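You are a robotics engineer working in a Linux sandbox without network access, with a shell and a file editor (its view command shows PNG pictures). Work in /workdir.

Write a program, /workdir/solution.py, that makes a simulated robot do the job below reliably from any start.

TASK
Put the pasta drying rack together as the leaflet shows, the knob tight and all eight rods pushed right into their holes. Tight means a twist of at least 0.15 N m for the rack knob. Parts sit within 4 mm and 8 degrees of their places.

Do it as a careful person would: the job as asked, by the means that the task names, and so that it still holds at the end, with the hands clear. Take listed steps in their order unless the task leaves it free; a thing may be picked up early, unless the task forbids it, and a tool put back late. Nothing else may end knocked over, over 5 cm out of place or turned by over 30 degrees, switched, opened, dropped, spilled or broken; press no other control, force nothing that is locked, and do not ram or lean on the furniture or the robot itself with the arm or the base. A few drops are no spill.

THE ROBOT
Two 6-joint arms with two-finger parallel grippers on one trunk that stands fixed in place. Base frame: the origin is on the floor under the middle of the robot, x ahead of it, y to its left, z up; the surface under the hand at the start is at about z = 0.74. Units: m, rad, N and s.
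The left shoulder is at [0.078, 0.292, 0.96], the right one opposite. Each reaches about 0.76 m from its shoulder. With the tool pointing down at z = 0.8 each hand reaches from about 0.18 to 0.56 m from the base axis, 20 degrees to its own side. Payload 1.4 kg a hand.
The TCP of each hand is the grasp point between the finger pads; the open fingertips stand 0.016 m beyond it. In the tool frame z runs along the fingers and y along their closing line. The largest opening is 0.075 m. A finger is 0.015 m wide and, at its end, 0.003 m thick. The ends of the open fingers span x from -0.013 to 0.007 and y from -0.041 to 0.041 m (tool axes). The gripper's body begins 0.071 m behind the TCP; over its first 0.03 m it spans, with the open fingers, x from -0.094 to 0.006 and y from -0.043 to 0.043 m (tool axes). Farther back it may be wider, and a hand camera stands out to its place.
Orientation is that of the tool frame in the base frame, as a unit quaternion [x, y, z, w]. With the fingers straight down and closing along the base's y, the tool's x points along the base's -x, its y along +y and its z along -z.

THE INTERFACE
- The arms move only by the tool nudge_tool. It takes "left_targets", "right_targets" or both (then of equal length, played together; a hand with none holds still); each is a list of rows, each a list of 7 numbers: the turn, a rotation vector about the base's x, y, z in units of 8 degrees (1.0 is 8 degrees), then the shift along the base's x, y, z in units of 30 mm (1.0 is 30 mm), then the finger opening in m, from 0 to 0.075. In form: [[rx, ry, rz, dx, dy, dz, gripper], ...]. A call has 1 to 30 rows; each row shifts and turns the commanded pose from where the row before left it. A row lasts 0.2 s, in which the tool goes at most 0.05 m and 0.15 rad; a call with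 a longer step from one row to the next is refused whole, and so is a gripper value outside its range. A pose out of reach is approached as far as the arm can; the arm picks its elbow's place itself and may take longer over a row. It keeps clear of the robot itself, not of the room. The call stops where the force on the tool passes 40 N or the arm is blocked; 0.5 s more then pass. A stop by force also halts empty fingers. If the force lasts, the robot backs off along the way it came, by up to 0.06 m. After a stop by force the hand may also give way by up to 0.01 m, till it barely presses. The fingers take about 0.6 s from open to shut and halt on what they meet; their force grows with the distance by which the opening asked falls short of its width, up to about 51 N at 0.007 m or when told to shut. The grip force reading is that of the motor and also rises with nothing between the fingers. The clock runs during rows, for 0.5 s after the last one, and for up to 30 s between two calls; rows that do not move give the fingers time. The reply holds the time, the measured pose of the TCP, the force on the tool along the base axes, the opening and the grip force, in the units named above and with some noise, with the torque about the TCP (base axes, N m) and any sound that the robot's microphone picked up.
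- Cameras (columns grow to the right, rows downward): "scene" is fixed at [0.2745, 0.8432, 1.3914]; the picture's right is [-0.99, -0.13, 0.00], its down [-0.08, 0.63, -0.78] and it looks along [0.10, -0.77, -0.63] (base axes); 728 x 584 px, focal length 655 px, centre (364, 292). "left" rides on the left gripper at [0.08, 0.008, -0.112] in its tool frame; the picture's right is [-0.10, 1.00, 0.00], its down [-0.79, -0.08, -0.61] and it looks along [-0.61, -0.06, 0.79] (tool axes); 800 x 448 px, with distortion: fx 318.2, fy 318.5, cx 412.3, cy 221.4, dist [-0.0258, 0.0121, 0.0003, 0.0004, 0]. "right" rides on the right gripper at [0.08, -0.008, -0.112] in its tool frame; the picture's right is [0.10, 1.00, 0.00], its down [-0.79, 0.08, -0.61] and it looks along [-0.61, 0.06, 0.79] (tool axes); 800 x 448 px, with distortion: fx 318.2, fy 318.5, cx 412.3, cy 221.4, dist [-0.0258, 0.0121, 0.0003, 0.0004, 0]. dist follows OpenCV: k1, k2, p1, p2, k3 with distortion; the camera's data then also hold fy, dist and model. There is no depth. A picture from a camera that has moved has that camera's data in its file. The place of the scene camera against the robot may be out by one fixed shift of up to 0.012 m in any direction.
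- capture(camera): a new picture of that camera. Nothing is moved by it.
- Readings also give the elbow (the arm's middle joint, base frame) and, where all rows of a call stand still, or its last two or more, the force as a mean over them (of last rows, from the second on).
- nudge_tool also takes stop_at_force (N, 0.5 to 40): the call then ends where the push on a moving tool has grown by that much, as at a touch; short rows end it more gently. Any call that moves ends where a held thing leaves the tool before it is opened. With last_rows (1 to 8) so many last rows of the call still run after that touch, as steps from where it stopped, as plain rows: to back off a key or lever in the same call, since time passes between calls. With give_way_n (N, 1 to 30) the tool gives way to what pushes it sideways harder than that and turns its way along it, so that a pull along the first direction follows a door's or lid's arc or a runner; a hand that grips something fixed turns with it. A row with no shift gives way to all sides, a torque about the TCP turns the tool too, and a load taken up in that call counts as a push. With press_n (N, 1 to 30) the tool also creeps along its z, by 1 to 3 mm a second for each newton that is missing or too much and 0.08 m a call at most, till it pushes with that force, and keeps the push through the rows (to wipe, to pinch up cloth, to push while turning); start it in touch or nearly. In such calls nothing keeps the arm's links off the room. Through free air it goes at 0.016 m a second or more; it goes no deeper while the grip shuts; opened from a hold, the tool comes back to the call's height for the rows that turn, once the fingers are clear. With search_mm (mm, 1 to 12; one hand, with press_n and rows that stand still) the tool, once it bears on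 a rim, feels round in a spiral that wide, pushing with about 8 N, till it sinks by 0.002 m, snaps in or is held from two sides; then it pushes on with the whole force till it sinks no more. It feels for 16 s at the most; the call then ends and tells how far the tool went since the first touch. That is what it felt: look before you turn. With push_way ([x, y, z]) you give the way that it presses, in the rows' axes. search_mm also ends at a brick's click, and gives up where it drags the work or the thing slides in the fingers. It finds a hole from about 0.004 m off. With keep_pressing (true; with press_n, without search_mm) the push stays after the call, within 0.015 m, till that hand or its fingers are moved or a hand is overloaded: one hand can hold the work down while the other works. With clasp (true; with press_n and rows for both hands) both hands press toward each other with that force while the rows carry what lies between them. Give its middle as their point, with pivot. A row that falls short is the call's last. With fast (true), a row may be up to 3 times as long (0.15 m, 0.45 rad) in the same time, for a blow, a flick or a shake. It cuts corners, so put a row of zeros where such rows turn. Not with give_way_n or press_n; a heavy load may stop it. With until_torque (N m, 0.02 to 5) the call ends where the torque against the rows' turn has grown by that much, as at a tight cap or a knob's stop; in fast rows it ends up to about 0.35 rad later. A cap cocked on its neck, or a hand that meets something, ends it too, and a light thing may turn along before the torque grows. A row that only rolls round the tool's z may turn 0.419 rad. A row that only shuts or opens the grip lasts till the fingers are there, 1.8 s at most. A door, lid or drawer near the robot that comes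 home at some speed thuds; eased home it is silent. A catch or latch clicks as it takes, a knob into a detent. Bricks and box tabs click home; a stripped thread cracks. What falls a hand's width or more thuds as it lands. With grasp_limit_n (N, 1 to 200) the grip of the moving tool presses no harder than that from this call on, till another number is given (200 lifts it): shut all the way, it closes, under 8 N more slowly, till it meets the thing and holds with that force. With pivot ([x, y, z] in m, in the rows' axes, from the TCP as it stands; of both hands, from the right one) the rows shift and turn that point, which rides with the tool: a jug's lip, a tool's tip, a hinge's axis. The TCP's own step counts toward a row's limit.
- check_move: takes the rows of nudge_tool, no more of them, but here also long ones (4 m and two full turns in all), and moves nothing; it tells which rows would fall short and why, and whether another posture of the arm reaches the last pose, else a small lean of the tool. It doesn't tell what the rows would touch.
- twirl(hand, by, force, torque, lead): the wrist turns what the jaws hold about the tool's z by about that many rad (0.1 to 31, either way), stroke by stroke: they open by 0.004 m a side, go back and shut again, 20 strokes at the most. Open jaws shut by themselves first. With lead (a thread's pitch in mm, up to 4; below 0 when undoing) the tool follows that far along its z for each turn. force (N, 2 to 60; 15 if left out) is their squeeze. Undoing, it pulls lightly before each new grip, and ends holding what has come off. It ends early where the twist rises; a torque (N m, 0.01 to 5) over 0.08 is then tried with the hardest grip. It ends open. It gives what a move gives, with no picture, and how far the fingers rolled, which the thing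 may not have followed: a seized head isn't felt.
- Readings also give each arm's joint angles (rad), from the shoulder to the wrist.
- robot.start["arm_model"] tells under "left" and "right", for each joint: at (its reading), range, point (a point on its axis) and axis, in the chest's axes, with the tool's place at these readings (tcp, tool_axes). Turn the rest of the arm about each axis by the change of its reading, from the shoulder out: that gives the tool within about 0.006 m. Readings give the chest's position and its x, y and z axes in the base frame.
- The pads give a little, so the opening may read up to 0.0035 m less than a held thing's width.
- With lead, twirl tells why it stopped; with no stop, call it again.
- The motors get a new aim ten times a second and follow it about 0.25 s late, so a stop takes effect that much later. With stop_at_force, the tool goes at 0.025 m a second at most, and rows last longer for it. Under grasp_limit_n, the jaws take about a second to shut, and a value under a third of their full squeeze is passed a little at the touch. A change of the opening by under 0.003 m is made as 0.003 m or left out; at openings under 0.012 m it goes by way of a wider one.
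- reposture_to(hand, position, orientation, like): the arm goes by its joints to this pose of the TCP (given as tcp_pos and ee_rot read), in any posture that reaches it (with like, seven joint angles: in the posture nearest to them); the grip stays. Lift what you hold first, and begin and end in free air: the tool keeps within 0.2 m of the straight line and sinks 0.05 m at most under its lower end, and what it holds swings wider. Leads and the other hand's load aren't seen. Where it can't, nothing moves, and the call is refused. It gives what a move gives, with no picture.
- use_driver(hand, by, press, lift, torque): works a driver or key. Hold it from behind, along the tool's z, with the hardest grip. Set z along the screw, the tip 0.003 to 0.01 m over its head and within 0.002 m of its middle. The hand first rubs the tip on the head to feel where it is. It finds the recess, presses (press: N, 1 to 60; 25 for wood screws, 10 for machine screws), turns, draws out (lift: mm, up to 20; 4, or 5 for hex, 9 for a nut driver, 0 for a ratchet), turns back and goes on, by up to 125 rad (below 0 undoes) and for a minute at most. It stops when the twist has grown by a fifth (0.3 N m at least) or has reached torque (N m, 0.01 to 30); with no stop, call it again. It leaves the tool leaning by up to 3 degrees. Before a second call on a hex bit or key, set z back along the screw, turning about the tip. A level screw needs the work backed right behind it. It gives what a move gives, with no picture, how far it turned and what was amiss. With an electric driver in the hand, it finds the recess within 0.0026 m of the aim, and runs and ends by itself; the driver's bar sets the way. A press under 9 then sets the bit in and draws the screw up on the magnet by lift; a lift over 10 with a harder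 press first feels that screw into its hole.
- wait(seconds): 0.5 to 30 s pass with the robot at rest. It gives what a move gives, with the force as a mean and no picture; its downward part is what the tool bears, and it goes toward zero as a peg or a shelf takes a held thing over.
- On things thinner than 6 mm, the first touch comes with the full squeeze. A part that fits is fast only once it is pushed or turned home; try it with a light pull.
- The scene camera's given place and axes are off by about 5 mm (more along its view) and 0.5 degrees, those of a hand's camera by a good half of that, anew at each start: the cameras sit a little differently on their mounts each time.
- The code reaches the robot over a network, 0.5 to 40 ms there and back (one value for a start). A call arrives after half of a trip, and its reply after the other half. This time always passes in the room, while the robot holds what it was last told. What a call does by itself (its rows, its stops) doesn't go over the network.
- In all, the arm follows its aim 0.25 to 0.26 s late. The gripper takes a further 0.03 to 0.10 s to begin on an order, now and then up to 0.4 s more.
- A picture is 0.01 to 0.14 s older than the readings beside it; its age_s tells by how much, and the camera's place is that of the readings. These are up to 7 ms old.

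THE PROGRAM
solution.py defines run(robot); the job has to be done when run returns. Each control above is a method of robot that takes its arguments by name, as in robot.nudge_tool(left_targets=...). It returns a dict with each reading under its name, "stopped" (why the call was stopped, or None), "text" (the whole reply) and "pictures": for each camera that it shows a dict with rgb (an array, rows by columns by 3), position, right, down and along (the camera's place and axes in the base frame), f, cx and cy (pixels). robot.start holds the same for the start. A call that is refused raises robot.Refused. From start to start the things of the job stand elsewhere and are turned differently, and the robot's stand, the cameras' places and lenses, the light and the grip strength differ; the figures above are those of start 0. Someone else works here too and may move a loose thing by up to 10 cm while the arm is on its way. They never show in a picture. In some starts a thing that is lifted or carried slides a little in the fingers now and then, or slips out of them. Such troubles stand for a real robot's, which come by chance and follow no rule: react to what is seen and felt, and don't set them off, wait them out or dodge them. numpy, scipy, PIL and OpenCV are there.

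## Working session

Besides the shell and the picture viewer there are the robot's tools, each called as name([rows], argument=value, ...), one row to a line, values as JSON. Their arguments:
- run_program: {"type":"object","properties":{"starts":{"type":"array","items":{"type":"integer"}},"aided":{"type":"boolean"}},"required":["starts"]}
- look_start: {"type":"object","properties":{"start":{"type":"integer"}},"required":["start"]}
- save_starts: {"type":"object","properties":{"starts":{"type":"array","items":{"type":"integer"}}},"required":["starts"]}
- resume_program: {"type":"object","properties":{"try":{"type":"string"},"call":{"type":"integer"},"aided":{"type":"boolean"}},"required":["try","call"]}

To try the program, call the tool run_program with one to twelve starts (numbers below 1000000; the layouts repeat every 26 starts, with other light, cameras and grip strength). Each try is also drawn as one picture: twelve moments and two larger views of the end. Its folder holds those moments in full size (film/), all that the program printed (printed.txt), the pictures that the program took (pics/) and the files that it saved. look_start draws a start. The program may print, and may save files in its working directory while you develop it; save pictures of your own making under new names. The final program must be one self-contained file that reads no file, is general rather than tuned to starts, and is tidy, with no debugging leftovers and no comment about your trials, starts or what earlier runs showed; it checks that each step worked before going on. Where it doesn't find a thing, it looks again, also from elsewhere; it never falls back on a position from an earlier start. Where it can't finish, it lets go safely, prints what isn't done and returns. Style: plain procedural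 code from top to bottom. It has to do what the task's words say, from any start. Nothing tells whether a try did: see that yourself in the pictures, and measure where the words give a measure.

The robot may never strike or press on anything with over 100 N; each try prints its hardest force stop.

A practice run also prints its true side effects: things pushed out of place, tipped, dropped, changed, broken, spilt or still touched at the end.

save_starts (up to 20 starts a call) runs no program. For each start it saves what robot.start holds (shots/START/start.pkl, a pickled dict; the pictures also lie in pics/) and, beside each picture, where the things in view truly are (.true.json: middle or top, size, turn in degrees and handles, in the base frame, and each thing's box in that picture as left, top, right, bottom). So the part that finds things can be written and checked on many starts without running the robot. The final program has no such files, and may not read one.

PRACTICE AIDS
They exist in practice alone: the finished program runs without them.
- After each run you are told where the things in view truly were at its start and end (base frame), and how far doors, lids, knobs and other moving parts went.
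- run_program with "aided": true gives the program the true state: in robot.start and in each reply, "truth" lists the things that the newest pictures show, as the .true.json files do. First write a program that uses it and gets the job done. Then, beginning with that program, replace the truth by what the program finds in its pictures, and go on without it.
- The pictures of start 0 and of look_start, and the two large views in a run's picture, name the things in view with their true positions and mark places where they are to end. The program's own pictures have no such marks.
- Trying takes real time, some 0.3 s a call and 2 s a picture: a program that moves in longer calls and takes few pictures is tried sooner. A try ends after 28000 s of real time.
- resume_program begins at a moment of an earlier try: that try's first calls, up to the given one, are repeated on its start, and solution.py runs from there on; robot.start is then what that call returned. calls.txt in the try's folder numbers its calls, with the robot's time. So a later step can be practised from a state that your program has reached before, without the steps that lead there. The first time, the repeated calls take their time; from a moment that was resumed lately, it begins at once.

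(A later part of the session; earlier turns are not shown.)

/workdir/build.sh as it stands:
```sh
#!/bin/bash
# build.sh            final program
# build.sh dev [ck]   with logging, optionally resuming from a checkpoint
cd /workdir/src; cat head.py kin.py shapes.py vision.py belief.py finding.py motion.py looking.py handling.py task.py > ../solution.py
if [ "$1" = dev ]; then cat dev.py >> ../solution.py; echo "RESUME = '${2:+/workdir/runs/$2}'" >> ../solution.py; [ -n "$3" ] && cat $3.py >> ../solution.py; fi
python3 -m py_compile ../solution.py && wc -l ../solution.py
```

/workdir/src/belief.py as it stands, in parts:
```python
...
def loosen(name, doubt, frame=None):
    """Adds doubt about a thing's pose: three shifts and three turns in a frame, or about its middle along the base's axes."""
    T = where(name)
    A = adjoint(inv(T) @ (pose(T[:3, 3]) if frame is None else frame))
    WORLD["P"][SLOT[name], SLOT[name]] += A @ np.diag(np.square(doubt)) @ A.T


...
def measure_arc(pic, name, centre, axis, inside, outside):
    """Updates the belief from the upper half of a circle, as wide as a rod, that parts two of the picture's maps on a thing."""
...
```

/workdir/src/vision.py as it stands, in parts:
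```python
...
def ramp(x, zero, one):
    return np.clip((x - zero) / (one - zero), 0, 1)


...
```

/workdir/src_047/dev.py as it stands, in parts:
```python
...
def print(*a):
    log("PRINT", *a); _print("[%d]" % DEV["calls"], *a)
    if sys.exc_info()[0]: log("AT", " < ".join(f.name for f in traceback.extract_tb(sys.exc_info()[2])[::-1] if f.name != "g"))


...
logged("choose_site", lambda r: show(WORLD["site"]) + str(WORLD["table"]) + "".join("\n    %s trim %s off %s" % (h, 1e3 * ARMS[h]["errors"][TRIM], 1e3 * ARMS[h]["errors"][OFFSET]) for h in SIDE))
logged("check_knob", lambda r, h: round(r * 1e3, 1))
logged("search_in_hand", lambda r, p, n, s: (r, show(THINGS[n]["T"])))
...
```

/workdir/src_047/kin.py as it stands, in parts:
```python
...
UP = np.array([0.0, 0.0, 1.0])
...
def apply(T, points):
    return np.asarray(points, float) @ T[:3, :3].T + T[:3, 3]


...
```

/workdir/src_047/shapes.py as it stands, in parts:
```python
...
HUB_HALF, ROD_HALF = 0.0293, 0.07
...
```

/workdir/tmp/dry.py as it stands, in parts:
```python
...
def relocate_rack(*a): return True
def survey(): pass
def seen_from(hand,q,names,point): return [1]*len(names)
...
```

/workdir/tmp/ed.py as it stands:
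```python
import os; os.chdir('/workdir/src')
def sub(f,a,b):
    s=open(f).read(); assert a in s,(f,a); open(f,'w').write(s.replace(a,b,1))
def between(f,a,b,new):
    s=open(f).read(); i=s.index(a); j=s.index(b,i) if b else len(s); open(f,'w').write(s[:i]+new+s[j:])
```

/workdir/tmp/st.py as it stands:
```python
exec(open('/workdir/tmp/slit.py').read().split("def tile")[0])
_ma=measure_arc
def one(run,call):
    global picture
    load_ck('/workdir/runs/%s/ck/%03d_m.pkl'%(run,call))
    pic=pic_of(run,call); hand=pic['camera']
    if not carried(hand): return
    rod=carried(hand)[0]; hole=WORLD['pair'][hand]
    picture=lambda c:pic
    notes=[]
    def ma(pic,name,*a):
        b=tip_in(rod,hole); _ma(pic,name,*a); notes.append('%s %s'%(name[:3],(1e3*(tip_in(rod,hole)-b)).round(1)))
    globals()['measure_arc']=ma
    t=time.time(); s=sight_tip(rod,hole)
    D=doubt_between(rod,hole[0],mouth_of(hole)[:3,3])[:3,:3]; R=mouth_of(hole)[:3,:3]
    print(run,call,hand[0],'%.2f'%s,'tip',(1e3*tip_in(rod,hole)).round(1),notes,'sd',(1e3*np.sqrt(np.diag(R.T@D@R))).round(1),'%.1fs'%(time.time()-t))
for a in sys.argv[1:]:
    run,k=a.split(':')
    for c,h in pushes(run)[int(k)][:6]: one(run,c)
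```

View /workdir/tmp/slit.png

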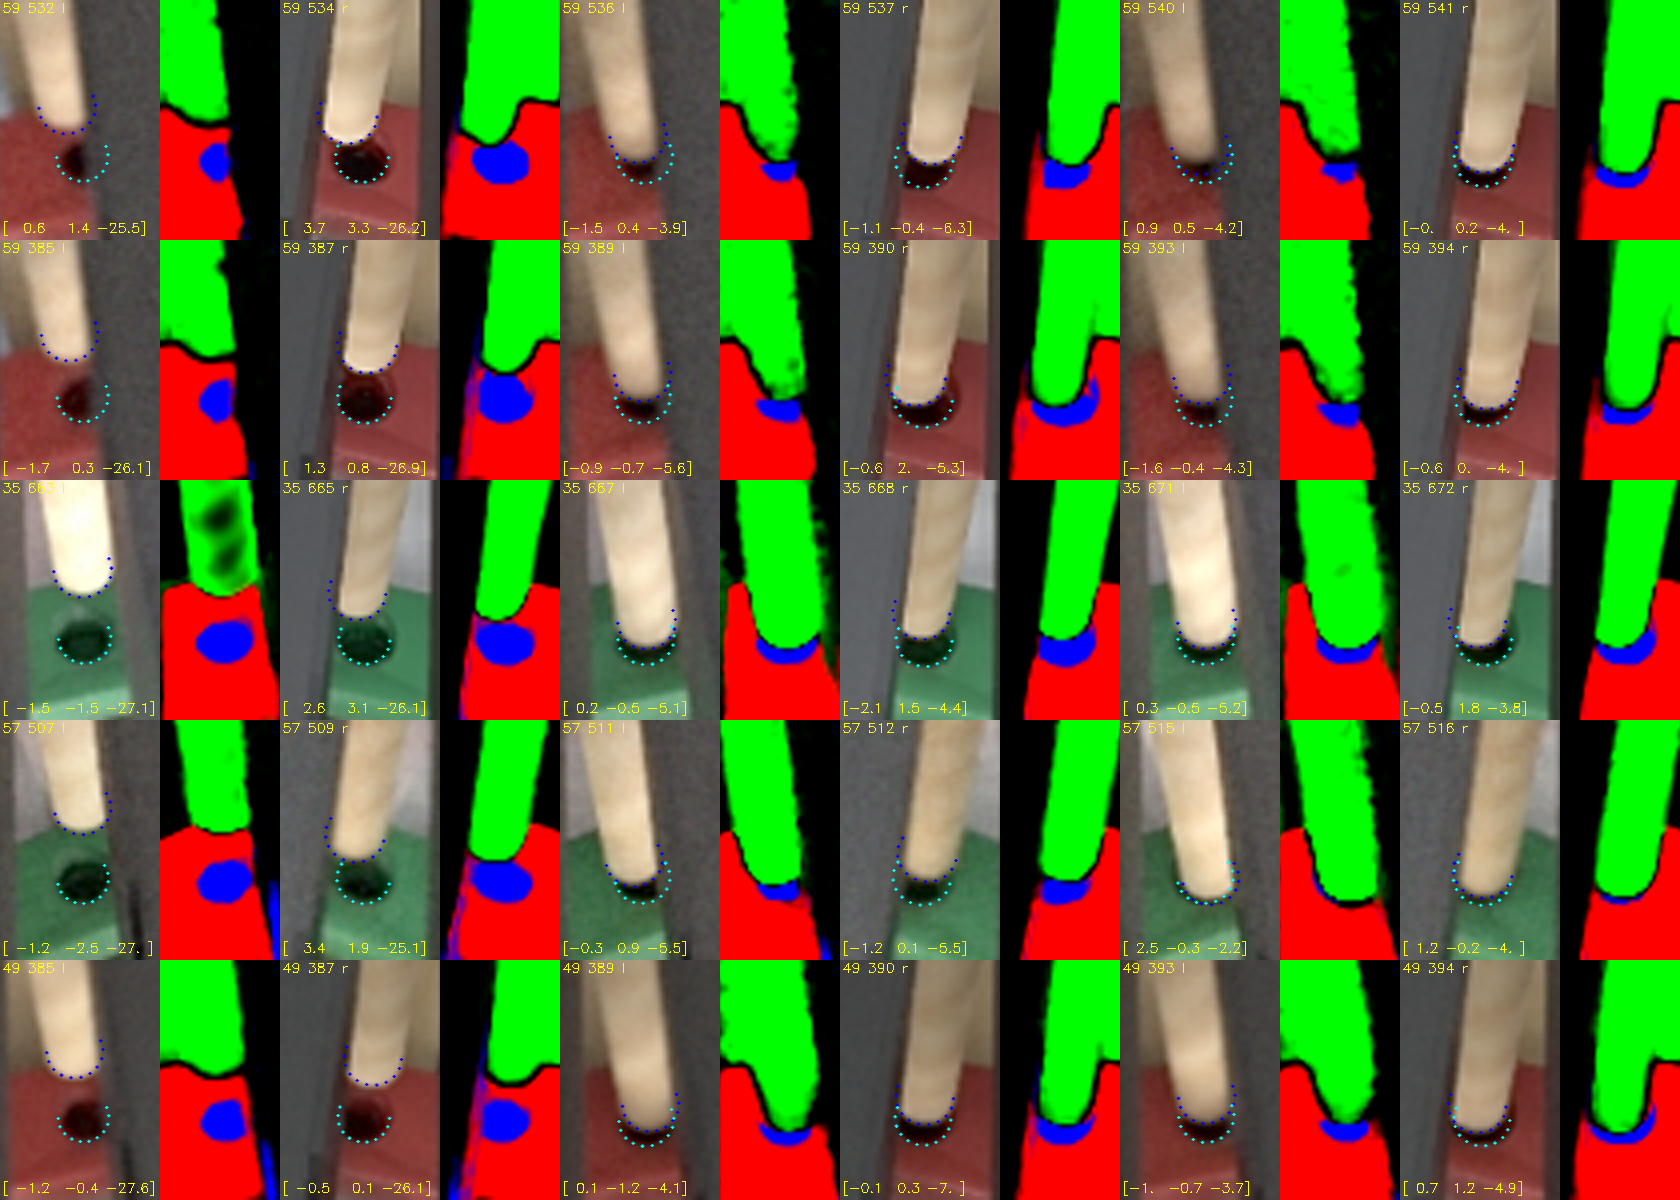

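```bash
cd /workdir; cat > tmp/e49.py <<'EOF'
exec(open('/workdir/tmp/ed.py').read())
between('task.py','''        dark, wood = ramp(light, -0.25''','''    return agreed
''','''        dark = ramp(light, -0.25, -0.85)
        paint = colour * (1 - dark)
        wood = cv2.dilate(pic["maps"]["loose wood"] * ramp(light, -0.2, 0.3), np.ones((3, 3))) * (1 - dark - paint)
        loosen(hub, [0.0004, 0.0004, 0.0002, 0, 0, 0.015])
        measure_arc(pic, hub, apply(mouth, 0.001 * UP), mouth[:3, 2], dark, paint)
        measure_arc(pic, rod, apply(T, (ROD_HALF - 0.0016) * UP), T[:3, 2], wood, dark + paint)
''')
EOF
python3 tmp/e49.py; for r in 27 29 35 48 49 51 57 71; do OMP_NUM_THREADS=1 python3 tmp/st.py 047_start$r:0 047_start$r:1 047_start$r:2 047_start$r:3 > tmp/st_$r.txt 2>&1 & done; wait; cat > tmp/stat.py <<'EOF'
import re,glob,numpy as np,collections
D=collections.defaultdict(list)
for f in glob.glob('/workdir/tmp/st_*.txt'):
    for l in open(f):
        m=re.match(r"\S+ \d+ (\w) \S+ tip \[(.*?)\] \['(\w+) \[(.*?)\]', 'dry \[(.*?)\]'\]",l)
        if m:
            t=np.fromstring(m[2],sep=' ')
            D[m[3],m[1],t[2]<-15].append(np.r_[np.fromstring(m[4],sep=' '),np.fromstring(m[5],sep=' ')])
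        else: print(l[:150].strip())
for k in sorted(D): v=np.array(D[k]); print(k,len(v),v.mean(0).round(1),v.std(0).round(1),'missed',(np.abs(v[:,:3]).sum(1)==0).sum(),(np.abs(v[:,3:]).sum(1)==0).sum())
EOF
python3 tmp/stat.py; OMP_NUM_THREADS=1 python3 tmp/st.py 047_start59:2 047_start50:0
```

```text
('gre', 'l', np.False_) 30 [-0.1 -0.4 -0.1  0.8  0.2 -0.7] [0.1 0.3 0.1 0.8 0.1 0.6] missed 4 0
('gre', 'l', np.True_) 15 [-0.   0.2  0.   0.8  0.2 -0.4] [0.2 0.6 0.1 0.6 0.1 0.5] missed 0 1
('gre', 'r', np.False_) 30 [-0.1  0.6 -0.1  0.8 -0.2 -0.4] [0.2 0.5 0.1 0.6 0.1 0.4] missed 2 0
('gre', 'r', np.True_) 15 [-0.1  0.5 -0.1  1.  -0.2 -0.4] [0.2 0.6 0.2 0.6 0.1 0.4] missed 0 1
('red', 'l', np.False_) 33 [-0.1 -0.3 -0.3 -0.1 -0.  -0.3] [0.1 0.3 0.3 1.1 0.1 0.2] missed 1 0
('red', 'l', np.True_) 17 [-0.1  0.4 -0.3  0.1  0.  -0.3] [0.1 0.5 0.2 0.7 0.1 0.3] missed 0 1
('red', 'r', np.False_) 33 [-0.2  0.9 -0.4  0.4 -0.  -0.3] [0.1 0.3 0.2 0.7 0.1 0.3] missed 0 2
('red', 'r', np.True_) 17 [-0.2  0.9 -0.3  0.3 -0.  -0.2] [0.1 0.4 0.2 0.6 0.1 0.2] missed 0 0
047_start59 532 l 0.98 tip [ -0.5   1.5 -25.7] ['red [-0.   0.6 -0.1]', 'dry [-1.1  0.1 -0.1]'] sd [0.8 0.5 1.8] 0.7s
047_start59 534 r 0.99 tip [  4.2   3.1 -26.5] ['red [-0.4 -0.1 -0.5]', 'dry [ 0.9 -0.1 -0.5]'] sd [0.7 0.5 1.7] 0.2s
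047_start59 536 l 0.98 tip [-1.4  0.5 -3.9] ['red [ 0.1 -0.   0.1]', 'dry [-1.7 -0.1 -0.1]'] sd [0.9 0.5 1.8] 0.5s
047_start59 537 r 0.99 tip [-0.7 -0.5 -6.6] ['red [-0.3  0.8 -0.4]', 'dry [ 1.  -0.  -0.6]'] sd [0.8 0.4 1.7] 0.2s
047_start59 540 l 0.98 tip [-1.7  0.5 -4.4] ['red [0.  0.1 0.1]', 'dry [-2.6  0.  -0.2]'] sd [1.1 0.5 1.9] 0.6s
047_start59 541 r 0.99 tip [ 0.3  0.1 -4.2] ['red [-0.4  0.6 -0.5]', 'dry [ 0.9 -0.1 -0.6]'] sd [0.8 0.4 1.7] 0.2s
047_start50 409 l 0.99 tip [ -1.2  -2.4 -27.3] ['red [0.2 0.5 0.3]', 'dry [-0.3  0.1 -0.1]'] sd [0.8 0.5 1.7] 0.1s
047_start50 411 r 0.98 tip [  1.6   1.5 -24.4] ['red [-0.1  1.6 -0.2]', 'dry [0.8 0.1 0.1]'] sd [0.8 0.5 1.8] 0.6s
047_start50 413 l 0.98 tip [ 0.6 -1.1 -5.7] ['red [-0.  -0.1 -0.1]', 'dry [-0.9  0.1 -0.1]'] sd [0.9 0.5 1.8] 0.2s
047_start50 414 r 0.98 tip [ 0.3  2.5 -4.8] ['red [-0.1  1.2 -0.3]', 'dry [ 0.6 -0.1 -0. ]'] sd [0.8 0.5 1.9] 0.6s
047_start50 417 l 0.98 tip [-1.7  0.8 -3.1] ['red [0.1 0.  0.3]', 'dry [-1.3 -0.1 -0. ]'] sd [0.9 0.5 1.8] 0.1s
047_start50 418 r 0.98 tip [-0.1 -0.8 -4.4] ['red [-0.1  1.4 -0.2]', 'dry [0.5 0.1 0.1]'] sd [0.8 0.6 1.9] 0.6s
```

```bash
cd /workdir; sed -i 's/apply(T, (ROD_HALF - 0.0016) \* UP), T\[:3, 2\]/apply(T, (ROD_HALF - 0.001) * UP), T[:3, 2]/' src/task.py; sed -i 's/^def survey(): pass/def survey(): pass\ndef sight_tip(*a): return 1.0/' tmp/dry.py; sed -i 's/^logged("check_knob"/logged("sight_tip", lambda r, rod, hole: "%s %.2f %s" % (SHORT[rod], r, (1e3 * tip_in(rod, hole)).round(1)))\nlogged("check_knob"/' src/dev.py; for l in 4 6 8 10; do OMP_NUM_THREADS=1 python3 tmp/dry.py n $l & done; wait; ./build.sh dev; nproc
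```

```text
4 None site [ 0.43 -0.  ] 19s sim521 calls265 pics144 UPr0.1 > LOr0.3 > UPr0.3 POl0.6 REr0.3 SPr1.0 GRl1.2 KNr0.1 T turn45 r1l0.2 r5r0.2 = turn90 r2l0.2 r6r0.2 = turn45 r3l0.4 r7r0.3 = turn90 r4l0.6 r8r0.3 = OK
8 None site [ 0.41 -0.  ] 20s sim538 calls287 pics154 UPl0.1 > SPr0.1 > LOr0.5 > UPl0.1 POl0.5 > POl0.6 REr0.8 SPr0.2 GRr0.5 KNr0.2 T turn45 r1l0.2 r5r0.2 = turn90 r2l0.2 r6r0.2 = turn45 r3l0.3 r7r0.3 = turn90 r4l0.3 r8r0.3 = OK
10 None site [ 0.42 -0.  ] 20s sim530 calls271 pics149 UPl0.2 > LOl0.5 > UPl0.2 POl0.7 > POl0.5 REl1.4 SPl0.2 GRr1.2 KNr0.3 T turn45 r1l0.2 r5r0.2 = turn90 r2l0.2 r6r0.2 = turn45 r3l0.4 r7r0.3 = turn90 r4l0.6 r8r0.4 = OK
6 None site [ 0.41 -0.  ] 20s sim523 calls267 pics144 UPr0.1 > LOl0.3 > UPr0.2 POl0.4 REr1.1 SPl0.2 GRl0.4 KNr0.1 T turn45 r1l0.2 r5r0.2 = turn90 r2l0.3 r6r0.2 = turn45 r3l0.4 r7r0.3 = turn90 r4l0.7 r8r0.3 = OK
2852 ../solution.py
2
```

run_program(starts=[26,28,50,59,108,110,112,114,115,116,117,118])

```text
start 26: the program ran to its end; ended at 836 s after 592 calls; force stops 0; side effects: none; picture: runs/048_start26/film.png
truly, at the start (base frame, m): lower foot bar middle [0.451, 0.032, 0.754], turned -89.0 degrees; upper foot bar middle [0.254, -0.001, 0.754], turned 103.0 degrees; rack post middle [0.493, 0.236, 0.753], turned -76.0 degrees; red hub middle [0.571, 0.059, 0.752], turned -180.0 degrees; white spacer middle [0.557, -0.266, 0.757], turned 160.0 degrees; green hub middle [0.369, 0.117, 0.752], turned 152.0 degrees; drying rod middle [0.384, 0.4, 0.759], turned -77.0 degrees; drying rod middle [0.425, 0.41, 0.759], turned -77.0 degrees; drying rod middle [0.466, 0.42, 0.759], turned -77.0 degrees; drying rod middle [0.507, 0.429, 0.759], turned -77.0 degrees; drying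 rod middle [0.336, -0.217, 0.759], turned -86.0 degrees; drying rod middle [0.378, -0.214, 0.759], turned -86.0 degrees; drying rod middle [0.421, -0.211, 0.759], turned -86.0 degrees; drying rod middle [0.463, -0.209, 0.759], turned -86.0 degrees; rack knob middle [0.573, -0.055, 0.756], turned -94.0 degrees; rod rest middle [0.4, -0.213, 0.75], turned -86.0 degrees
truly, at the end (base frame, m): lower foot bar middle [0.394, -0.007, 0.754], turned -133.0 degrees; upper foot bar middle [0.394, -0.007, 0.754], turned 138.0 degrees; rack post middle [0.394, -0.006, 0.876], turned -43.0 degrees; red hub middle [0.394, -0.007, 0.93], turned -133.0 degrees; white spacer middle [0.394, -0.007, 0.959], turned -43.0 degrees; green hub middle [0.394, -0.007, 0.988], turned -178.0 degrees; drying rod middle [0.337, -0.064, 0.926], turned -136.0 degrees; drying rod middle [0.452, -0.064, 0.926], turned 134.0 degrees; drying rod middle [0.475, -0.002, 0.984], turned -176.0 degrees; drying rod middle [0.392, 0.074, 0.985], turned -89.0 degrees; drying rod middle [0.449, 0.053, 0.926], turned 48.0 degrees; drying rod middle [0.334, 0.048, 0.926], turned 138.0 degrees; drying rod middle [0.313, -0.009, 0.984], turned -179.0 degrees; drying rod middle [0.396, -0.088, 0.984], turned -89.0 degrees; rack knob middle [0.394, -0.006, 1.016], turned -27.0 degrees; rod rest middle [0.447, 0.416, 0.75], turned -77.0 degrees
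[14] Setback: the lower foot bar is not where it was
[591] The rack is together, its knob tight and its eight rods home.

start 28: the program ran to its end; ended at 871 s after 557 calls; force stops 0; side effects: none; picture: runs/048_start28/film.png
truly, at the start (base frame, m): lower foot bar middle [0.445, 0.007, 0.754], turned 61.0 degrees; upper foot bar middle [0.32, -0.129, 0.754], turned -96.0 degrees; rack post middle [0.488, 0.188, 0.753], turned -96.0 degrees; red hub middle [0.597, -0.168, 0.752], turned -103.0 degrees; white spacer middle [0.4, -0.234, 0.757], turned 22.0 degrees; green hub middle [0.586, -0.06, 0.752], turned -176.0 degrees; drying rod middle [0.346, 0.4, 0.759], turned -112.0 degrees; drying rod middle [0.385, 0.384, 0.759], turned -112.0 degrees; drying rod middle [0.424, 0.368, 0.759], turned -112.0 degrees; drying rod middle [0.463, 0.352, 0.759], turned -112.0 degrees; drying rod middle [0.357, -0.386, 0.759], turned -77.0 degrees; drying rod middle [0.398, -0.376, 0.759], turned -77.0 degrees; drying rod middle [0.44, -0.367, 0.759], turned -77.0 degrees; drying rod middle [0.481, -0.357, 0.759], turned -77.0 degrees; rack knob middle [0.645, -0.238, 0.756], turned 5.0 degrees; rod rest middle [0.405, 0.376, 0.75], turned -112.0 degrees
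truly, at the end (base frame, m): lower foot bar middle [0.406, 0.007, 0.754], turned 46.0 degrees; upper foot bar middle [0.406, 0.007, 0.754], turned -43.0 degrees; rack post middle [0.406, 0.007, 0.876], turned -45.0 degrees; red hub middle [0.406, 0.007, 0.93], turned 45.0 degrees; green hub middle [0.406, 0.007, 0.988], turned -90.0 degrees; drying rod middle [0.461, -0.052, 0.926], turned -48.0 degrees; drying rod middle [0.487, 0.004, 0.984], turned -3.0 degrees; drying rod middle [0.462, 0.352, 0.759], turned -112.0 degrees; drying rod middle [0.462, 0.066, 0.926], turned -133.0 degrees; drying rod middle [0.325, 0.006, 0.984], turned 1.0 degrees; drying rod middle [0.349, 0.065, 0.926], turned -45.0 degrees; drying rod middle [0.482, -0.357, 0.759], turned -77.0 degrees; rack knob middle [0.406, 0.007, 1.016], turned 68.0 degrees; rod rest middle [0.404, 0.376, 0.75], turned -112.0 degrees; rod rest middle [0.42, -0.371, 0.75], turned -77.0 degrees
[18] Setback: a move was stopped: stopped in row 4 (right hand): the held thing left the tool; the commanded pose is now the measured one
[404] Setback: the rack has not turned as it should
[543] Setback: the drying rod 5 is not where it was
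[546] Setback: no hand can get at the drying rod 5
[549] Setback: no hand can get at the drying rod 5
[552] Setback: no hand can get at the drying rod 5
[555] Setback: no hand can get at the drying rod 5

start 50: the program ran to its end; ended at 890 s after 618 calls; force stops 0; side effects: none; picture: runs/048_start50/film.png
truly, at the start (base frame, m): lower foot bar middle [0.528, -0.076, 0.754], turned -94.0 degrees; upper foot bar middle [0.374, -0.028, 0.754], turned 77.0 degrees; rack post middle [0.541, 0.159, 0.753], turned -94.0 degrees; red hub middle [0.694, -0.395, 0.752], turned -115.0 degrees; white spacer middle [0.487, 0.076, 0.757], turned -6.0 degrees; green hub middle [0.647, -0.06, 0.752], turned 20.0 degrees; drying rod middle [0.471, 0.331, 0.759], turned -107.0 degrees; drying rod middle [0.511, 0.319, 0.759], turned -107.0 degrees; drying rod middle [0.552, 0.307, 0.759], turned -107.0 degrees; drying rod middle [0.593, 0.295, 0.759], turned -107.0 degrees; drying rod middle [0.397, -0.317, 0.759], turned -89.0 degrees; drying rod middle [0.439, -0.317, 0.759], turned -89.0 degrees; drying rod middle [0.482, -0.316, 0.759], turned -89.0 degrees; drying rod middle [0.524, -0.316, 0.759], turned -89.0 degrees; rack knob middle [0.673, -0.21, 0.756], turned -159.0 degrees; rod rest middle [0.461, -0.316, 0.75], turned -89.0 degrees
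truly, at the end (base frame, m): lower foot bar middle [0.425, 0.014, 0.754], turned -44.0 degrees; upper foot bar middle [0.425, 0.014, 0.754], turned -133.0 degrees; rack post middle [0.425, 0.014, 0.876], turned -44.0 degrees; red hub middle [0.425, 0.014, 0.93], turned 45.0 degrees; white spacer middle [0.425, 0.014, 0.959], turned 45.0 degrees; green hub middle [0.425, 0.014, 0.988], turned 91.0 degrees; drying rod middle [0.365, -0.041, 0.926], turned -138.0 degrees; drying rod middle [0.48, -0.045, 0.926], turned -47.0 degrees; drying rod middle [0.506, 0.015, 0.984], turned 0.0 degrees; drying rod middle [0.424, 0.095, 0.985], turned 90.0 degrees; drying rod middle [0.481, 0.072, 0.926], turned -134.0 degrees; drying rod middle [0.367, 0.071, 0.926], turned -45.0 degrees; drying rod middle [0.344, 0.013, 0.984], turned 1.0 degrees; drying rod middle [0.425, -0.067, 0.985], turned 90.0 degrees; rack knob middle [0.425, 0.014, 1.016], turned -103.0 degrees; rod rest middle [0.46, -0.316, 0.75], turned -90.0 degrees
[617] The rack is together, its knob tight and its eight rods home.

start 59: the program ran to its end; ended at 854 s after 584 calls; force stops 0; side effects: none; picture: runs/048_start59/film.png
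truly, at the start (base frame, m): lower foot bar middle [0.572, 0.023, 0.754], turned 2.0 degrees; upper foot bar middle [0.478, 0.137, 0.754], turned 1.0 degrees; rack post middle [0.403, 0.233, 0.753], turned -104.0 degrees; red hub middle [0.616, -0.122, 0.752], turned -57.0 degrees; white spacer middle [0.387, -0.095, 0.757], turned 171.0 degrees; green hub middle [0.753, -0.257, 0.752], turned -123.0 degrees; drying rod middle [0.361, 0.394, 0.759], turned -103.0 degrees; drying rod middle [0.402, 0.385, 0.759], turned -103.0 degrees; drying rod middle [0.444, 0.376, 0.759], turned -103.0 degrees; drying rod middle [0.485, 0.366, 0.759], turned -103.0 degrees; drying rod middle [0.433, -0.31, 0.759], turned -87.0 degrees; drying rod middle [0.475, -0.308, 0.759], turned -87.0 degrees; drying rod middle [0.518, -0.306, 0.759], turned -87.0 degrees; drying rod middle [0.56, -0.305, 0.759], turned -87.0 degrees; rack knob middle [0.634, -0.224, 0.756], turned -101.0 degrees; rod rest middle [0.497, -0.307, 0.75], turned -87.0 degrees
truly, at the end (base frame, m): lower foot bar middle [0.403, 0.02, 0.754], turned 135.0 degrees; upper foot bar middle [0.403, 0.02, 0.754], turned 45.0 degrees; rack post middle [0.403, 0.02, 0.876], turned -46.0 degrees; red hub middle [0.403, 0.02, 0.93], turned 44.0 degrees; white spacer middle [0.403, 0.02, 0.959], turned -46.0 degrees; green hub middle [0.403, 0.02, 0.988], turned 0.0 degrees; drying rod middle [0.342, -0.033, 0.926], turned -140.0 degrees; drying rod middle [0.457, -0.04, 0.926], turned -49.0 degrees; drying rod middle [0.484, 0.02, 0.984], turned 0.0 degrees; drying rod middle [0.404, 0.101, 0.985], turned 89.0 degrees; drying rod middle [0.459, 0.078, 0.926], turned -134.0 degrees; drying rod middle [0.345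, 0.077, 0.926], turned -44.0 degrees; drying rod middle [0.322, 0.022, 0.984], turned -1.0 degrees; drying rod middle [0.401, -0.06, 0.984], turned 89.0 degrees; rack knob middle [0.403, 0.02, 1.016], turned 2.0 degrees; rod rest middle [0.421, 0.381, 0.75], turned -102.0 degrees
[24] Setback: the lower foot bar is not where it was
[583] The rack is together, its knob tight and its eight rods home.

start 108: the program ran to its end; ended at 840 s after 564 calls; force stops 0; side effects: none; picture: runs/048_start108/film.png
truly, at the start (base frame, m): lower foot bar middle [0.507, -0.07, 0.754], turned -83.0 degrees; upper foot bar middle [0.367, -0.021, 0.754], turned -91.0 degrees; rack post middle [0.456, 0.168, 0.753], turned -76.0 degrees; red hub middle [0.494, -0.268, 0.752], turned -145.0 degrees; white spacer middle [0.692, -0.365, 0.757], turned 123.0 degrees; green hub middle [0.616, 0.0, 0.752], turned 20.0 degrees; drying rod middle [0.446, 0.339, 0.759], turned -101.0 degrees; drying rod middle [0.487, 0.331, 0.759], turned -101.0 degrees; drying rod middle [0.529, 0.322, 0.759], turned -101.0 degrees; drying rod middle [0.57, 0.314, 0.759], turned -101.0 degrees; drying rod middle [0.367, -0.448, 0.759], turned -81.0 degrees; drying rod middle [0.408, -0.441, 0.759], turned -81.0 degrees; drying rod middle [0.45, -0.434, 0.759], turned -81.0 degrees; drying rod middle [0.492, -0.428, 0.759], turned -81.0 degrees; rack knob middle [0.579, -0.146, 0.756], turned 156.0 degrees; rod rest middle [0.429, -0.438, 0.75], turned -81.0 degrees
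truly, at the end (base frame, m): lower foot bar middle [0.429, 0.015, 0.754], turned -43.0 degrees; upper foot bar middle [0.429, 0.015, 0.754], turned -132.0 degrees; rack post middle [0.429, 0.015, 0.876], turned -44.0 degrees; red hub middle [0.429, 0.015, 0.93], turned 46.0 degrees; white spacer middle [0.429, 0.015, 0.959], turned -134.0 degrees; green hub middle [0.429, 0.015, 0.988], turned -179.0 degrees; drying rod middle [0.371, -0.041, 0.926], turned -137.0 degrees; drying rod middle [0.485, -0.044, 0.926], turned -47.0 degrees; drying rod middle [0.51, 0.014, 0.984], turned -1.0 degrees; drying rod middle [0.428, 0.096, 0.984], turned 91.0 degrees; drying rod middle [0.485, 0.074, 0.926], turned -133.0 degrees; drying rod middle [0.371, 0.071, 0.926], turned -44.0 degrees; drying rod middle [0.349, 0.011, 0.984], turned 3.0 degrees; drying rod middle [0.43, -0.066, 0.985], turned 90.0 degrees; rack knob middle [0.429, 0.015, 1.016], turned -137.0 degrees; rod rest middle [0.431, -0.437, 0.75], turned -81.0 degrees
[563] The rack is together, its knob tight and its eight rods home.

start 110: the program ran to its end; ended at 845 s after 562 calls; force stops 0; side effects: none; picture: runs/048_start110/film.png
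truly, at the start (base frame, m): lower foot bar middle [0.552, 0.181, 0.754], turned 9.0 degrees; upper foot bar middle [0.394, -0.008, 0.754], turned 81.0 degrees; rack post middle [0.447, 0.251, 0.753], turned -90.0 degrees; red hub middle [0.672, -0.251, 0.752], turned 58.0 degrees; white spacer middle [0.268, -0.198, 0.757], turned 85.0 degrees; green hub middle [0.653, 0.059, 0.752], turned 59.0 degrees; drying rod middle [0.469, 0.352, 0.759], turned -70.0 degrees; drying rod middle [0.508, 0.366, 0.759], turned -70.0 degrees; drying rod middle [0.549, 0.38, 0.759], turned -70.0 degrees; drying rod middle [0.588, 0.394, 0.759], turned -70.0 degrees; drying rod middle [0.341, -0.352, 0.759], turned -85.0 degrees; drying rod middle [0.382, -0.348, 0.759], turned -85.0 degrees; drying rod middle [0.425, -0.345, 0.759], turned -85.0 degrees; drying rod middle [0.467, -0.341, 0.759], turned -85.0 degrees; rack knob middle [0.563, -0.132, 0.756], turned 12.0 degrees; rod rest middle [0.404, -0.347, 0.75], turned -85.0 degrees
truly, at the end (base frame, m): lower foot bar middle [0.417, 0.008, 0.754], turned 136.0 degrees; upper foot bar middle [0.417, 0.008, 0.754], turned 46.0 degrees; rack post middle [0.417, 0.008, 0.876], turned -45.0 degrees; red hub middle [0.417, 0.008, 0.93], turned -135.0 degrees; white spacer middle [0.417, 0.008, 0.959], turned -135.0 degrees; green hub middle [0.417, 0.008, 0.988], turned 180.0 degrees; drying rod middle [0.359, -0.048, 0.926], turned 44.0 degrees; drying rod middle [0.474, -0.05, 0.926], turned 134.0 degrees; drying rod middle [0.498, 0.01, 0.984], turned -178.0 degrees; drying rod middle [0.418, 0.088, 0.984], turned -90.0 degrees; drying rod middle [0.477, 0.062, 0.926], turned -139.0 degrees; drying rod middle [0.359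, 0.065, 0.926], turned -44.0 degrees; drying rod middle [0.336, 0.005, 0.984], turned 2.0 degrees; drying rod middle [0.417, -0.073, 0.984], turned 89.0 degrees; rack knob middle [0.417, 0.008, 1.016], turned 87.0 degrees; rod rest middle [0.404, -0.347, 0.75], turned -85.0 degrees
[450] Setback: the drying rod 6 is not where it was
[561] The rack is together, its knob tight and its eight rods home.

start 112: the program ran to its end; ended at 904 s after 629 calls; force stops 0; side effects: none; picture: runs/048_start112/film.png
truly, at the start (base frame, m): lower foot bar middle [0.594, 0.026, 0.754], turned -166.0 degrees; upper foot bar middle [0.402, 0.05, 0.754], turned -98.0 degrees; rack post middle [0.503, 0.235, 0.753], turned -103.0 degrees; red hub middle [0.506, -0.154, 0.752], turned 35.0 degrees; white spacer middle [0.49, -0.067, 0.757], turned -55.0 degrees; green hub middle [0.628, -0.189, 0.752], turned -33.0 degrees; drying rod middle [0.41, 0.403, 0.759], turned -103.0 degrees; drying rod middle [0.451, 0.394, 0.759], turned -103.0 degrees; drying rod middle [0.493, 0.384, 0.759], turned -103.0 degrees; drying rod middle [0.534, 0.375, 0.759], turned -103.0 degrees; drying rod middle [0.377, -0.316, 0.759], turned -115.0 degrees; drying rod middle [0.415, -0.334, 0.759], turned -115.0 degrees; drying rod middle [0.453, -0.352, 0.759], turned -115.0 degrees; drying rod middle [0.491, -0.37, 0.759], turned -115.0 degrees; rack knob middle [0.634, -0.344, 0.756], turned 130.0 degrees; rod rest middle [0.434, -0.343, 0.75], turned -115.0 degrees
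truly, at the end (base frame, m): lower foot bar middle [0.414, 0.009, 0.754], turned -41.0 degrees; upper foot bar middle [0.414, 0.009, 0.754], turned 50.0 degrees; rack post middle [0.414, 0.009, 0.876], turned -42.0 degrees; red hub middle [0.414, 0.008, 0.93], turned 139.0 degrees; white spacer middle [0.414, 0.008, 0.959], turned 48.0 degrees; green hub middle [0.414, 0.009, 0.988], turned 93.0 degrees; drying rod middle [0.358, -0.05, 0.926], turned -134.0 degrees; drying rod middle [0.473, -0.047, 0.926], turned -44.0 degrees; drying rod middle [0.495, 0.013, 0.985], turned 3.0 degrees; drying rod middle [0.41, 0.089, 0.985], turned 93.0 degrees; drying rod middle [0.468, 0.069, 0.926], turned 48.0 degrees; drying rod middle [0.353, 0.062, 0.926], turned 139.0 degrees; drying rod middle [0.334, 0.003, 0.984], turned -176.0 degrees; drying rod middle [0.419, -0.072, 0.985], turned -87.0 degrees; rack knob middle [0.414, 0.009, 1.016], turned -109.0 degrees; rod rest middle [0.431, -0.342, 0.75], turned -116.0 degrees
[628] The rack is together, its knob tight and its eight rods home.

start 114: the program ran to its end; ended at 854 s after 599 calls; force stops 0; side effects: none; picture: runs/048_start114/film.png
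truly, at the start (base frame, m): lower foot bar middle [0.535, 0.069, 0.754], turned -91.0 degrees; upper foot bar middle [0.426, 0.059, 0.754], turned 77.0 degrees; rack post middle [0.535, 0.243, 0.753], turned -90.0 degrees; red hub middle [0.641, 0.089, 0.752], turned 99.0 degrees; white spacer middle [0.341, -0.234, 0.757], turned -48.0 degrees; green hub middle [0.672, -0.226, 0.752], turned 43.0 degrees; drying rod middle [0.473, 0.395, 0.759], turned -112.0 degrees; drying rod middle [0.512, 0.379, 0.759], turned -112.0 degrees; drying rod middle [0.552, 0.363, 0.759], turned -112.0 degrees; drying rod middle [0.591, 0.347, 0.759], turned -112.0 degrees; drying rod middle [0.419, -0.239, 0.759], turned -100.0 degrees; drying rod middle [0.46, -0.246, 0.759], turned -100.0 degrees; drying rod middle [0.502, -0.253, 0.759], turned -100.0 degrees; drying rod middle [0.544, -0.26, 0.759], turned -100.0 degrees; rack knob middle [0.639, -0.029, 0.756], turned 6.0 degrees; rod rest middle [0.481, -0.249, 0.75], turned -100.0 degrees
truly, at the end (base frame, m): lower foot bar middle [0.433, 0.014, 0.754], turned 137.0 degrees; upper foot bar middle [0.434, 0.014, 0.754], turned -132.0 degrees; rack post middle [0.434, 0.014, 0.876], turned -44.0 degrees; red hub middle [0.433, 0.014, 0.93], turned 136.0 degrees; white spacer middle [0.434, 0.014, 0.959], turned 46.0 degrees; green hub middle [0.433, 0.014, 0.988], turned 91.0 degrees; drying rod middle [0.378, -0.045, 0.926], turned -133.0 degrees; drying rod middle [0.491, -0.043, 0.926], turned -45.0 degrees; drying rod middle [0.514, 0.014, 0.984], turned 0.0 degrees; drying rod middle [0.433, 0.095, 0.984], turned 90.0 degrees; drying rod middle [0.489, 0.073, 0.926], turned 47.0 degrees; drying rod middle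 [0.374, 0.069, 0.926], turned 137.0 degrees; drying rod middle [0.352, 0.014, 0.984], turned 180.0 degrees; drying rod middle [0.434, -0.067, 0.985], turned -89.0 degrees; rack knob middle [0.434, 0.014, 1.016], turned 53.0 degrees; rod rest middle [0.478, -0.249, 0.75], turned -100.0 degrees
[14] Setback: the upper foot bar is not where it was
[598] The rack is together, its knob tight and its eight rods home.

start 115: the program ran to its end; ended at 909 s after 651 calls; force stops 0; side effects: none; picture: runs/048_start115/film.png
truly, at the start (base frame, m): lower foot bar middle [0.507, -0.181, 0.754], turned 175.0 degrees; upper foot bar middle [0.446, -0.071, 0.754], turned -9.0 degrees; rack post middle [0.5, 0.084, 0.753], turned -91.0 degrees; red hub middle [0.35, -0.294, 0.752], turned 108.0 degrees; white spacer middle [0.346, -0.442, 0.757], turned -148.0 degrees; green hub middle [0.325, -0.176, 0.752], turned -138.0 degrees; drying rod middle [0.448, 0.27, 0.759], turned -117.0 degrees; drying rod middle [0.486, 0.252, 0.759], turned -117.0 degrees; drying rod middle [0.524, 0.232, 0.759], turned -117.0 degrees; drying rod middle [0.562, 0.214, 0.759], turned -117.0 degrees; drying rod middle [0.43, -0.458, 0.759], turned -85.0 degrees; drying rod middle [0.472, -0.455, 0.759], turned -85.0 degrees; drying rod middle [0.515, -0.451, 0.759], turned -85.0 degrees; drying rod middle [0.557, -0.448, 0.759], turned -85.0 degrees; rack knob middle [0.666, -0.314, 0.756], turned 59.0 degrees; rod rest middle [0.505, 0.242, 0.75], turned -117.0 degrees
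truly, at the end (base frame, m): lower foot bar middle [0.414, 0.015, 0.754], turned -43.0 degrees; upper foot bar middle [0.414, 0.015, 0.754], turned 47.0 degrees; rack post middle [0.414, 0.015, 0.876], turned 46.0 degrees; red hub middle [0.414, 0.015, 0.93], turned -44.0 degrees; white spacer middle [0.414, 0.015, 0.959], turned 46.0 degrees; green hub middle [0.414, 0.015, 0.988], turned 1.0 degrees; drying rod middle [0.356, -0.041, 0.926], turned -137.0 degrees; drying rod middle [0.47, -0.043, 0.926], turned -47.0 degrees; drying rod middle [0.495, 0.014, 0.984], turned -1.0 degrees; drying rod middle [0.413, 0.096, 0.985], turned 91.0 degrees; drying rod middle [0.471, 0.073, 0.926], turned -134.0 degrees; drying rod middle [0.354, 0.07, 0.926], turned -42.0 degrees; drying rod middle [0.333, 0.012, 0.984], turned 2.0 degrees; drying rod middle [0.416, -0.066, 0.985], turned 91.0 degrees; rack knob middle [0.414, 0.015, 1.016], turned 147.0 degrees; rod rest middle [0.495, -0.453, 0.75], turned -86.0 degrees
[650] The rack is together, its knob tight and its eight rods home.

start 116: the program ran to its end; ended at 861 s after 571 calls; force stops 0; side effects: none; picture: runs/048_start116/film.png
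truly, at the start (base frame, m): lower foot bar middle [0.48, -0.113, 0.754], turned -98.0 degrees; upper foot bar middle [0.599, -0.006, 0.754], turned 72.0 degrees; rack post middle [0.418, 0.157, 0.753], turned -91.0 degrees; red hub middle [0.33, 0.02, 0.752], turned 40.0 degrees; white spacer middle [0.304, -0.168, 0.757], turned -70.0 degrees; green hub middle [0.39, -0.281, 0.752], turned -7.0 degrees; drying rod middle [0.341, 0.278, 0.759], turned -87.0 degrees; drying rod middle [0.383, 0.28, 0.759], turned -87.0 degrees; drying rod middle [0.425, 0.282, 0.759], turned -87.0 degrees; drying rod middle [0.467, 0.285, 0.759], turned -87.0 degrees; drying rod middle [0.325, -0.412, 0.759], turned -119.0 degrees; drying rod middle [0.361, -0.433, 0.759], turned -119.0 degrees; drying rod middle [0.399, -0.454, 0.759], turned -119.0 degrees; drying rod middle [0.435, -0.475, 0.759], turned -119.0 degrees; rack knob middle [0.609, -0.242, 0.756], turned 164.0 degrees; rod rest middle [0.38, -0.443, 0.75], turned -119.0 degrees
truly, at the end (base frame, m): lower foot bar middle [0.414, 0.026, 0.754], turned -43.0 degrees; upper foot bar middle [0.414, 0.026, 0.754], turned -133.0 degrees; rack post middle [0.414, 0.026, 0.876], turned -44.0 degrees; red hub middle [0.414, 0.026, 0.93], turned 46.0 degrees; white spacer middle [0.414, 0.025, 0.959], turned 46.0 degrees; green hub middle [0.414, 0.026, 0.988], turned 91.0 degrees; drying rod middle [0.355, -0.03, 0.926], turned 42.0 degrees; drying rod middle [0.47, -0.033, 0.926], turned 133.0 degrees; drying rod middle [0.495, 0.026, 0.984], turned -180.0 degrees; drying rod middle [0.414, 0.106, 0.985], turned -90.0 degrees; drying rod middle [0.356, 0.082, 0.926], turned 136.0 degrees; drying rod middle [0.471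, 0.084, 0.926], turned 45.0 degrees; drying rod middle [0.333, 0.024, 0.984], turned -179.0 degrees; drying rod middle [0.414, -0.055, 0.984], turned -90.0 degrees; rack knob middle [0.414, 0.026, 1.016], turned -120.0 degrees; rod rest middle [0.377, -0.442, 0.75], turned -120.0 degrees
[38] Setback: a move was stopped: stopped in row 6 (right hand): the held thing left the tool; the commanded pose is now the measured one
[570] The rack is together, its knob tight and its eight rods home.

start 117: the program ran to its end; ended at 936 s after 639 calls; force stops 0; side effects: none; picture: runs/048_start117/film.png
truly, at the start (base frame, m): lower foot bar middle [0.579, 0.06, 0.754], turned -106.0 degrees; upper foot bar middle [0.436, 0.053, 0.754], turned -97.0 degrees; rack post middle [0.576, 0.31, 0.753], turned -93.0 degrees; red hub middle [0.498, -0.159, 0.752], turned -91.0 degrees; white spacer middle [0.719, 0.118, 0.757], turned -144.0 degrees; green hub middle [0.699, -0.118, 0.752], turned 96.0 degrees; drying rod middle [0.453, 0.454, 0.759], turned -95.0 degrees; drying rod middle [0.495, 0.45, 0.759], turned -95.0 degrees; drying rod middle [0.538, 0.446, 0.759], turned -95.0 degrees; drying rod middle [0.58, 0.443, 0.759], turned -95.0 degrees; drying rod middle [0.426, -0.282, 0.759], turned -90.0 degrees; drying rod middle [0.468, -0.282, 0.759], turned -90.0 degrees; drying rod middle [0.511, -0.282, 0.759], turned -90.0 degrees; drying rod middle [0.553, -0.282, 0.759], turned -90.0 degrees; rack knob middle [0.692, 0.039, 0.756], turned -5.0 degrees; rod rest middle [0.489, -0.282, 0.75], turned -90.0 degrees
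truly, at the end (base frame, m): lower foot bar middle [0.473, 0.016, 0.754], turned -46.0 degrees; upper foot bar middle [0.473, 0.017, 0.754], turned 44.0 degrees; rack post middle [0.473, 0.016, 0.876], turned -46.0 degrees; red hub middle [0.473, 0.016, 0.93], turned 43.0 degrees; white spacer middle [0.473, 0.017, 0.959], turned -46.0 degrees; green hub middle [0.473, 0.016, 0.988], turned -178.0 degrees; drying rod middle [0.412, -0.037, 0.926], turned -139.0 degrees; drying rod middle [0.526, -0.045, 0.926], turned -50.0 degrees; drying rod middle [0.554, 0.02, 0.984], turned 3.0 degrees; drying rod middle [0.471, 0.097, 0.985], turned 91.0 degrees; drying rod middle [0.532, 0.072, 0.926], turned 43.0 degrees; drying rod middle [0.417, 0.075, 0.926], turned 134.0 degrees; drying rod middle [0.392, 0.016, 0.984], turned 180.0 degrees; drying rod middle [0.474, -0.065, 0.985], turned -89.0 degrees; rack knob middle [0.473, 0.016, 1.016], turned 52.0 degrees; rod rest middle [0.516, 0.448, 0.75], turned -95.0 degrees
[249] Setback: a move was stopped: stopped in row 6 (right hand): the held thing left the tool; the commanded pose is now the measured one
[638] The rack is together, its knob tight and its eight rods home.

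start 118: the program ran to its end; ended at 830 s after 564 calls; force stops 0; side effects: none; picture: runs/048_start118/film.png
truly, at the start (base frame, m): lower foot bar middle [0.572, -0.025, 0.754], turned 42.0 degrees; upper foot bar middle [0.298, -0.006, 0.754], turned -90.0 degrees; rack post middle [0.416, 0.242, 0.753], turned -86.0 degrees; red hub middle [0.405, -0.008, 0.752], turned 150.0 degrees; white spacer middle [0.415, -0.086, 0.757], turned -160.0 degrees; green hub middle [0.406, 0.153, 0.752], turned -173.0 degrees; drying rod middle [0.37, 0.373, 0.759], turned -79.0 degrees; drying rod middle [0.411, 0.381, 0.759], turned -79.0 degrees; drying rod middle [0.453, 0.389, 0.759], turned -79.0 degrees; drying rod middle [0.494, 0.396, 0.759], turned -79.0 degrees; drying rod middle [0.366, -0.321, 0.759], turned -113.0 degrees; drying rod middle [0.405, -0.337, 0.759], turned -113.0 degrees; drying rod middle [0.444, -0.354, 0.759], turned -113.0 degrees; drying rod middle [0.483, -0.37, 0.759], turned -113.0 degrees; rack knob middle [0.585, -0.177, 0.756], turned -104.0 degrees; rod rest middle [0.425, -0.346, 0.75], turned -113.0 degrees
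truly, at the end (base frame, m): lower foot bar middle [0.434, 0.028, 0.754], turned 137.0 degrees; upper foot bar middle [0.434, 0.028, 0.754], turned 47.0 degrees; rack post middle [0.434, 0.028, 0.876], turned -44.0 degrees; red hub middle [0.434, 0.028, 0.93], turned -135.0 degrees; white spacer middle [0.434, 0.028, 0.959], turned -45.0 degrees; green hub middle [0.434, 0.028, 0.988], turned -90.0 degrees; drying rod middle [0.489, -0.031, 0.926], turned -48.0 degrees; drying rod middle [0.374, -0.027, 0.926], turned -138.0 degrees; drying rod middle [0.516, 0.026, 0.984], turned -2.0 degrees; drying rod middle [0.435, 0.109, 0.984], turned 89.0 degrees; drying rod middle [0.49, 0.087, 0.926], turned 47.0 degrees; drying rod middle [0.377, 0.086, 0.926], turned 135.0 degrees; drying rod middle [0.353, 0.03, 0.984], turned 178.0 degrees; drying rod middle [0.433, -0.053, 0.984], turned -91.0 degrees; rack knob middle [0.434, 0.028, 1.016], turned -19.0 degrees; rod rest middle [0.431, 0.384, 0.75], turned -79.0 degrees
[563] The rack is together, its knob tight and its eight rods home.
```

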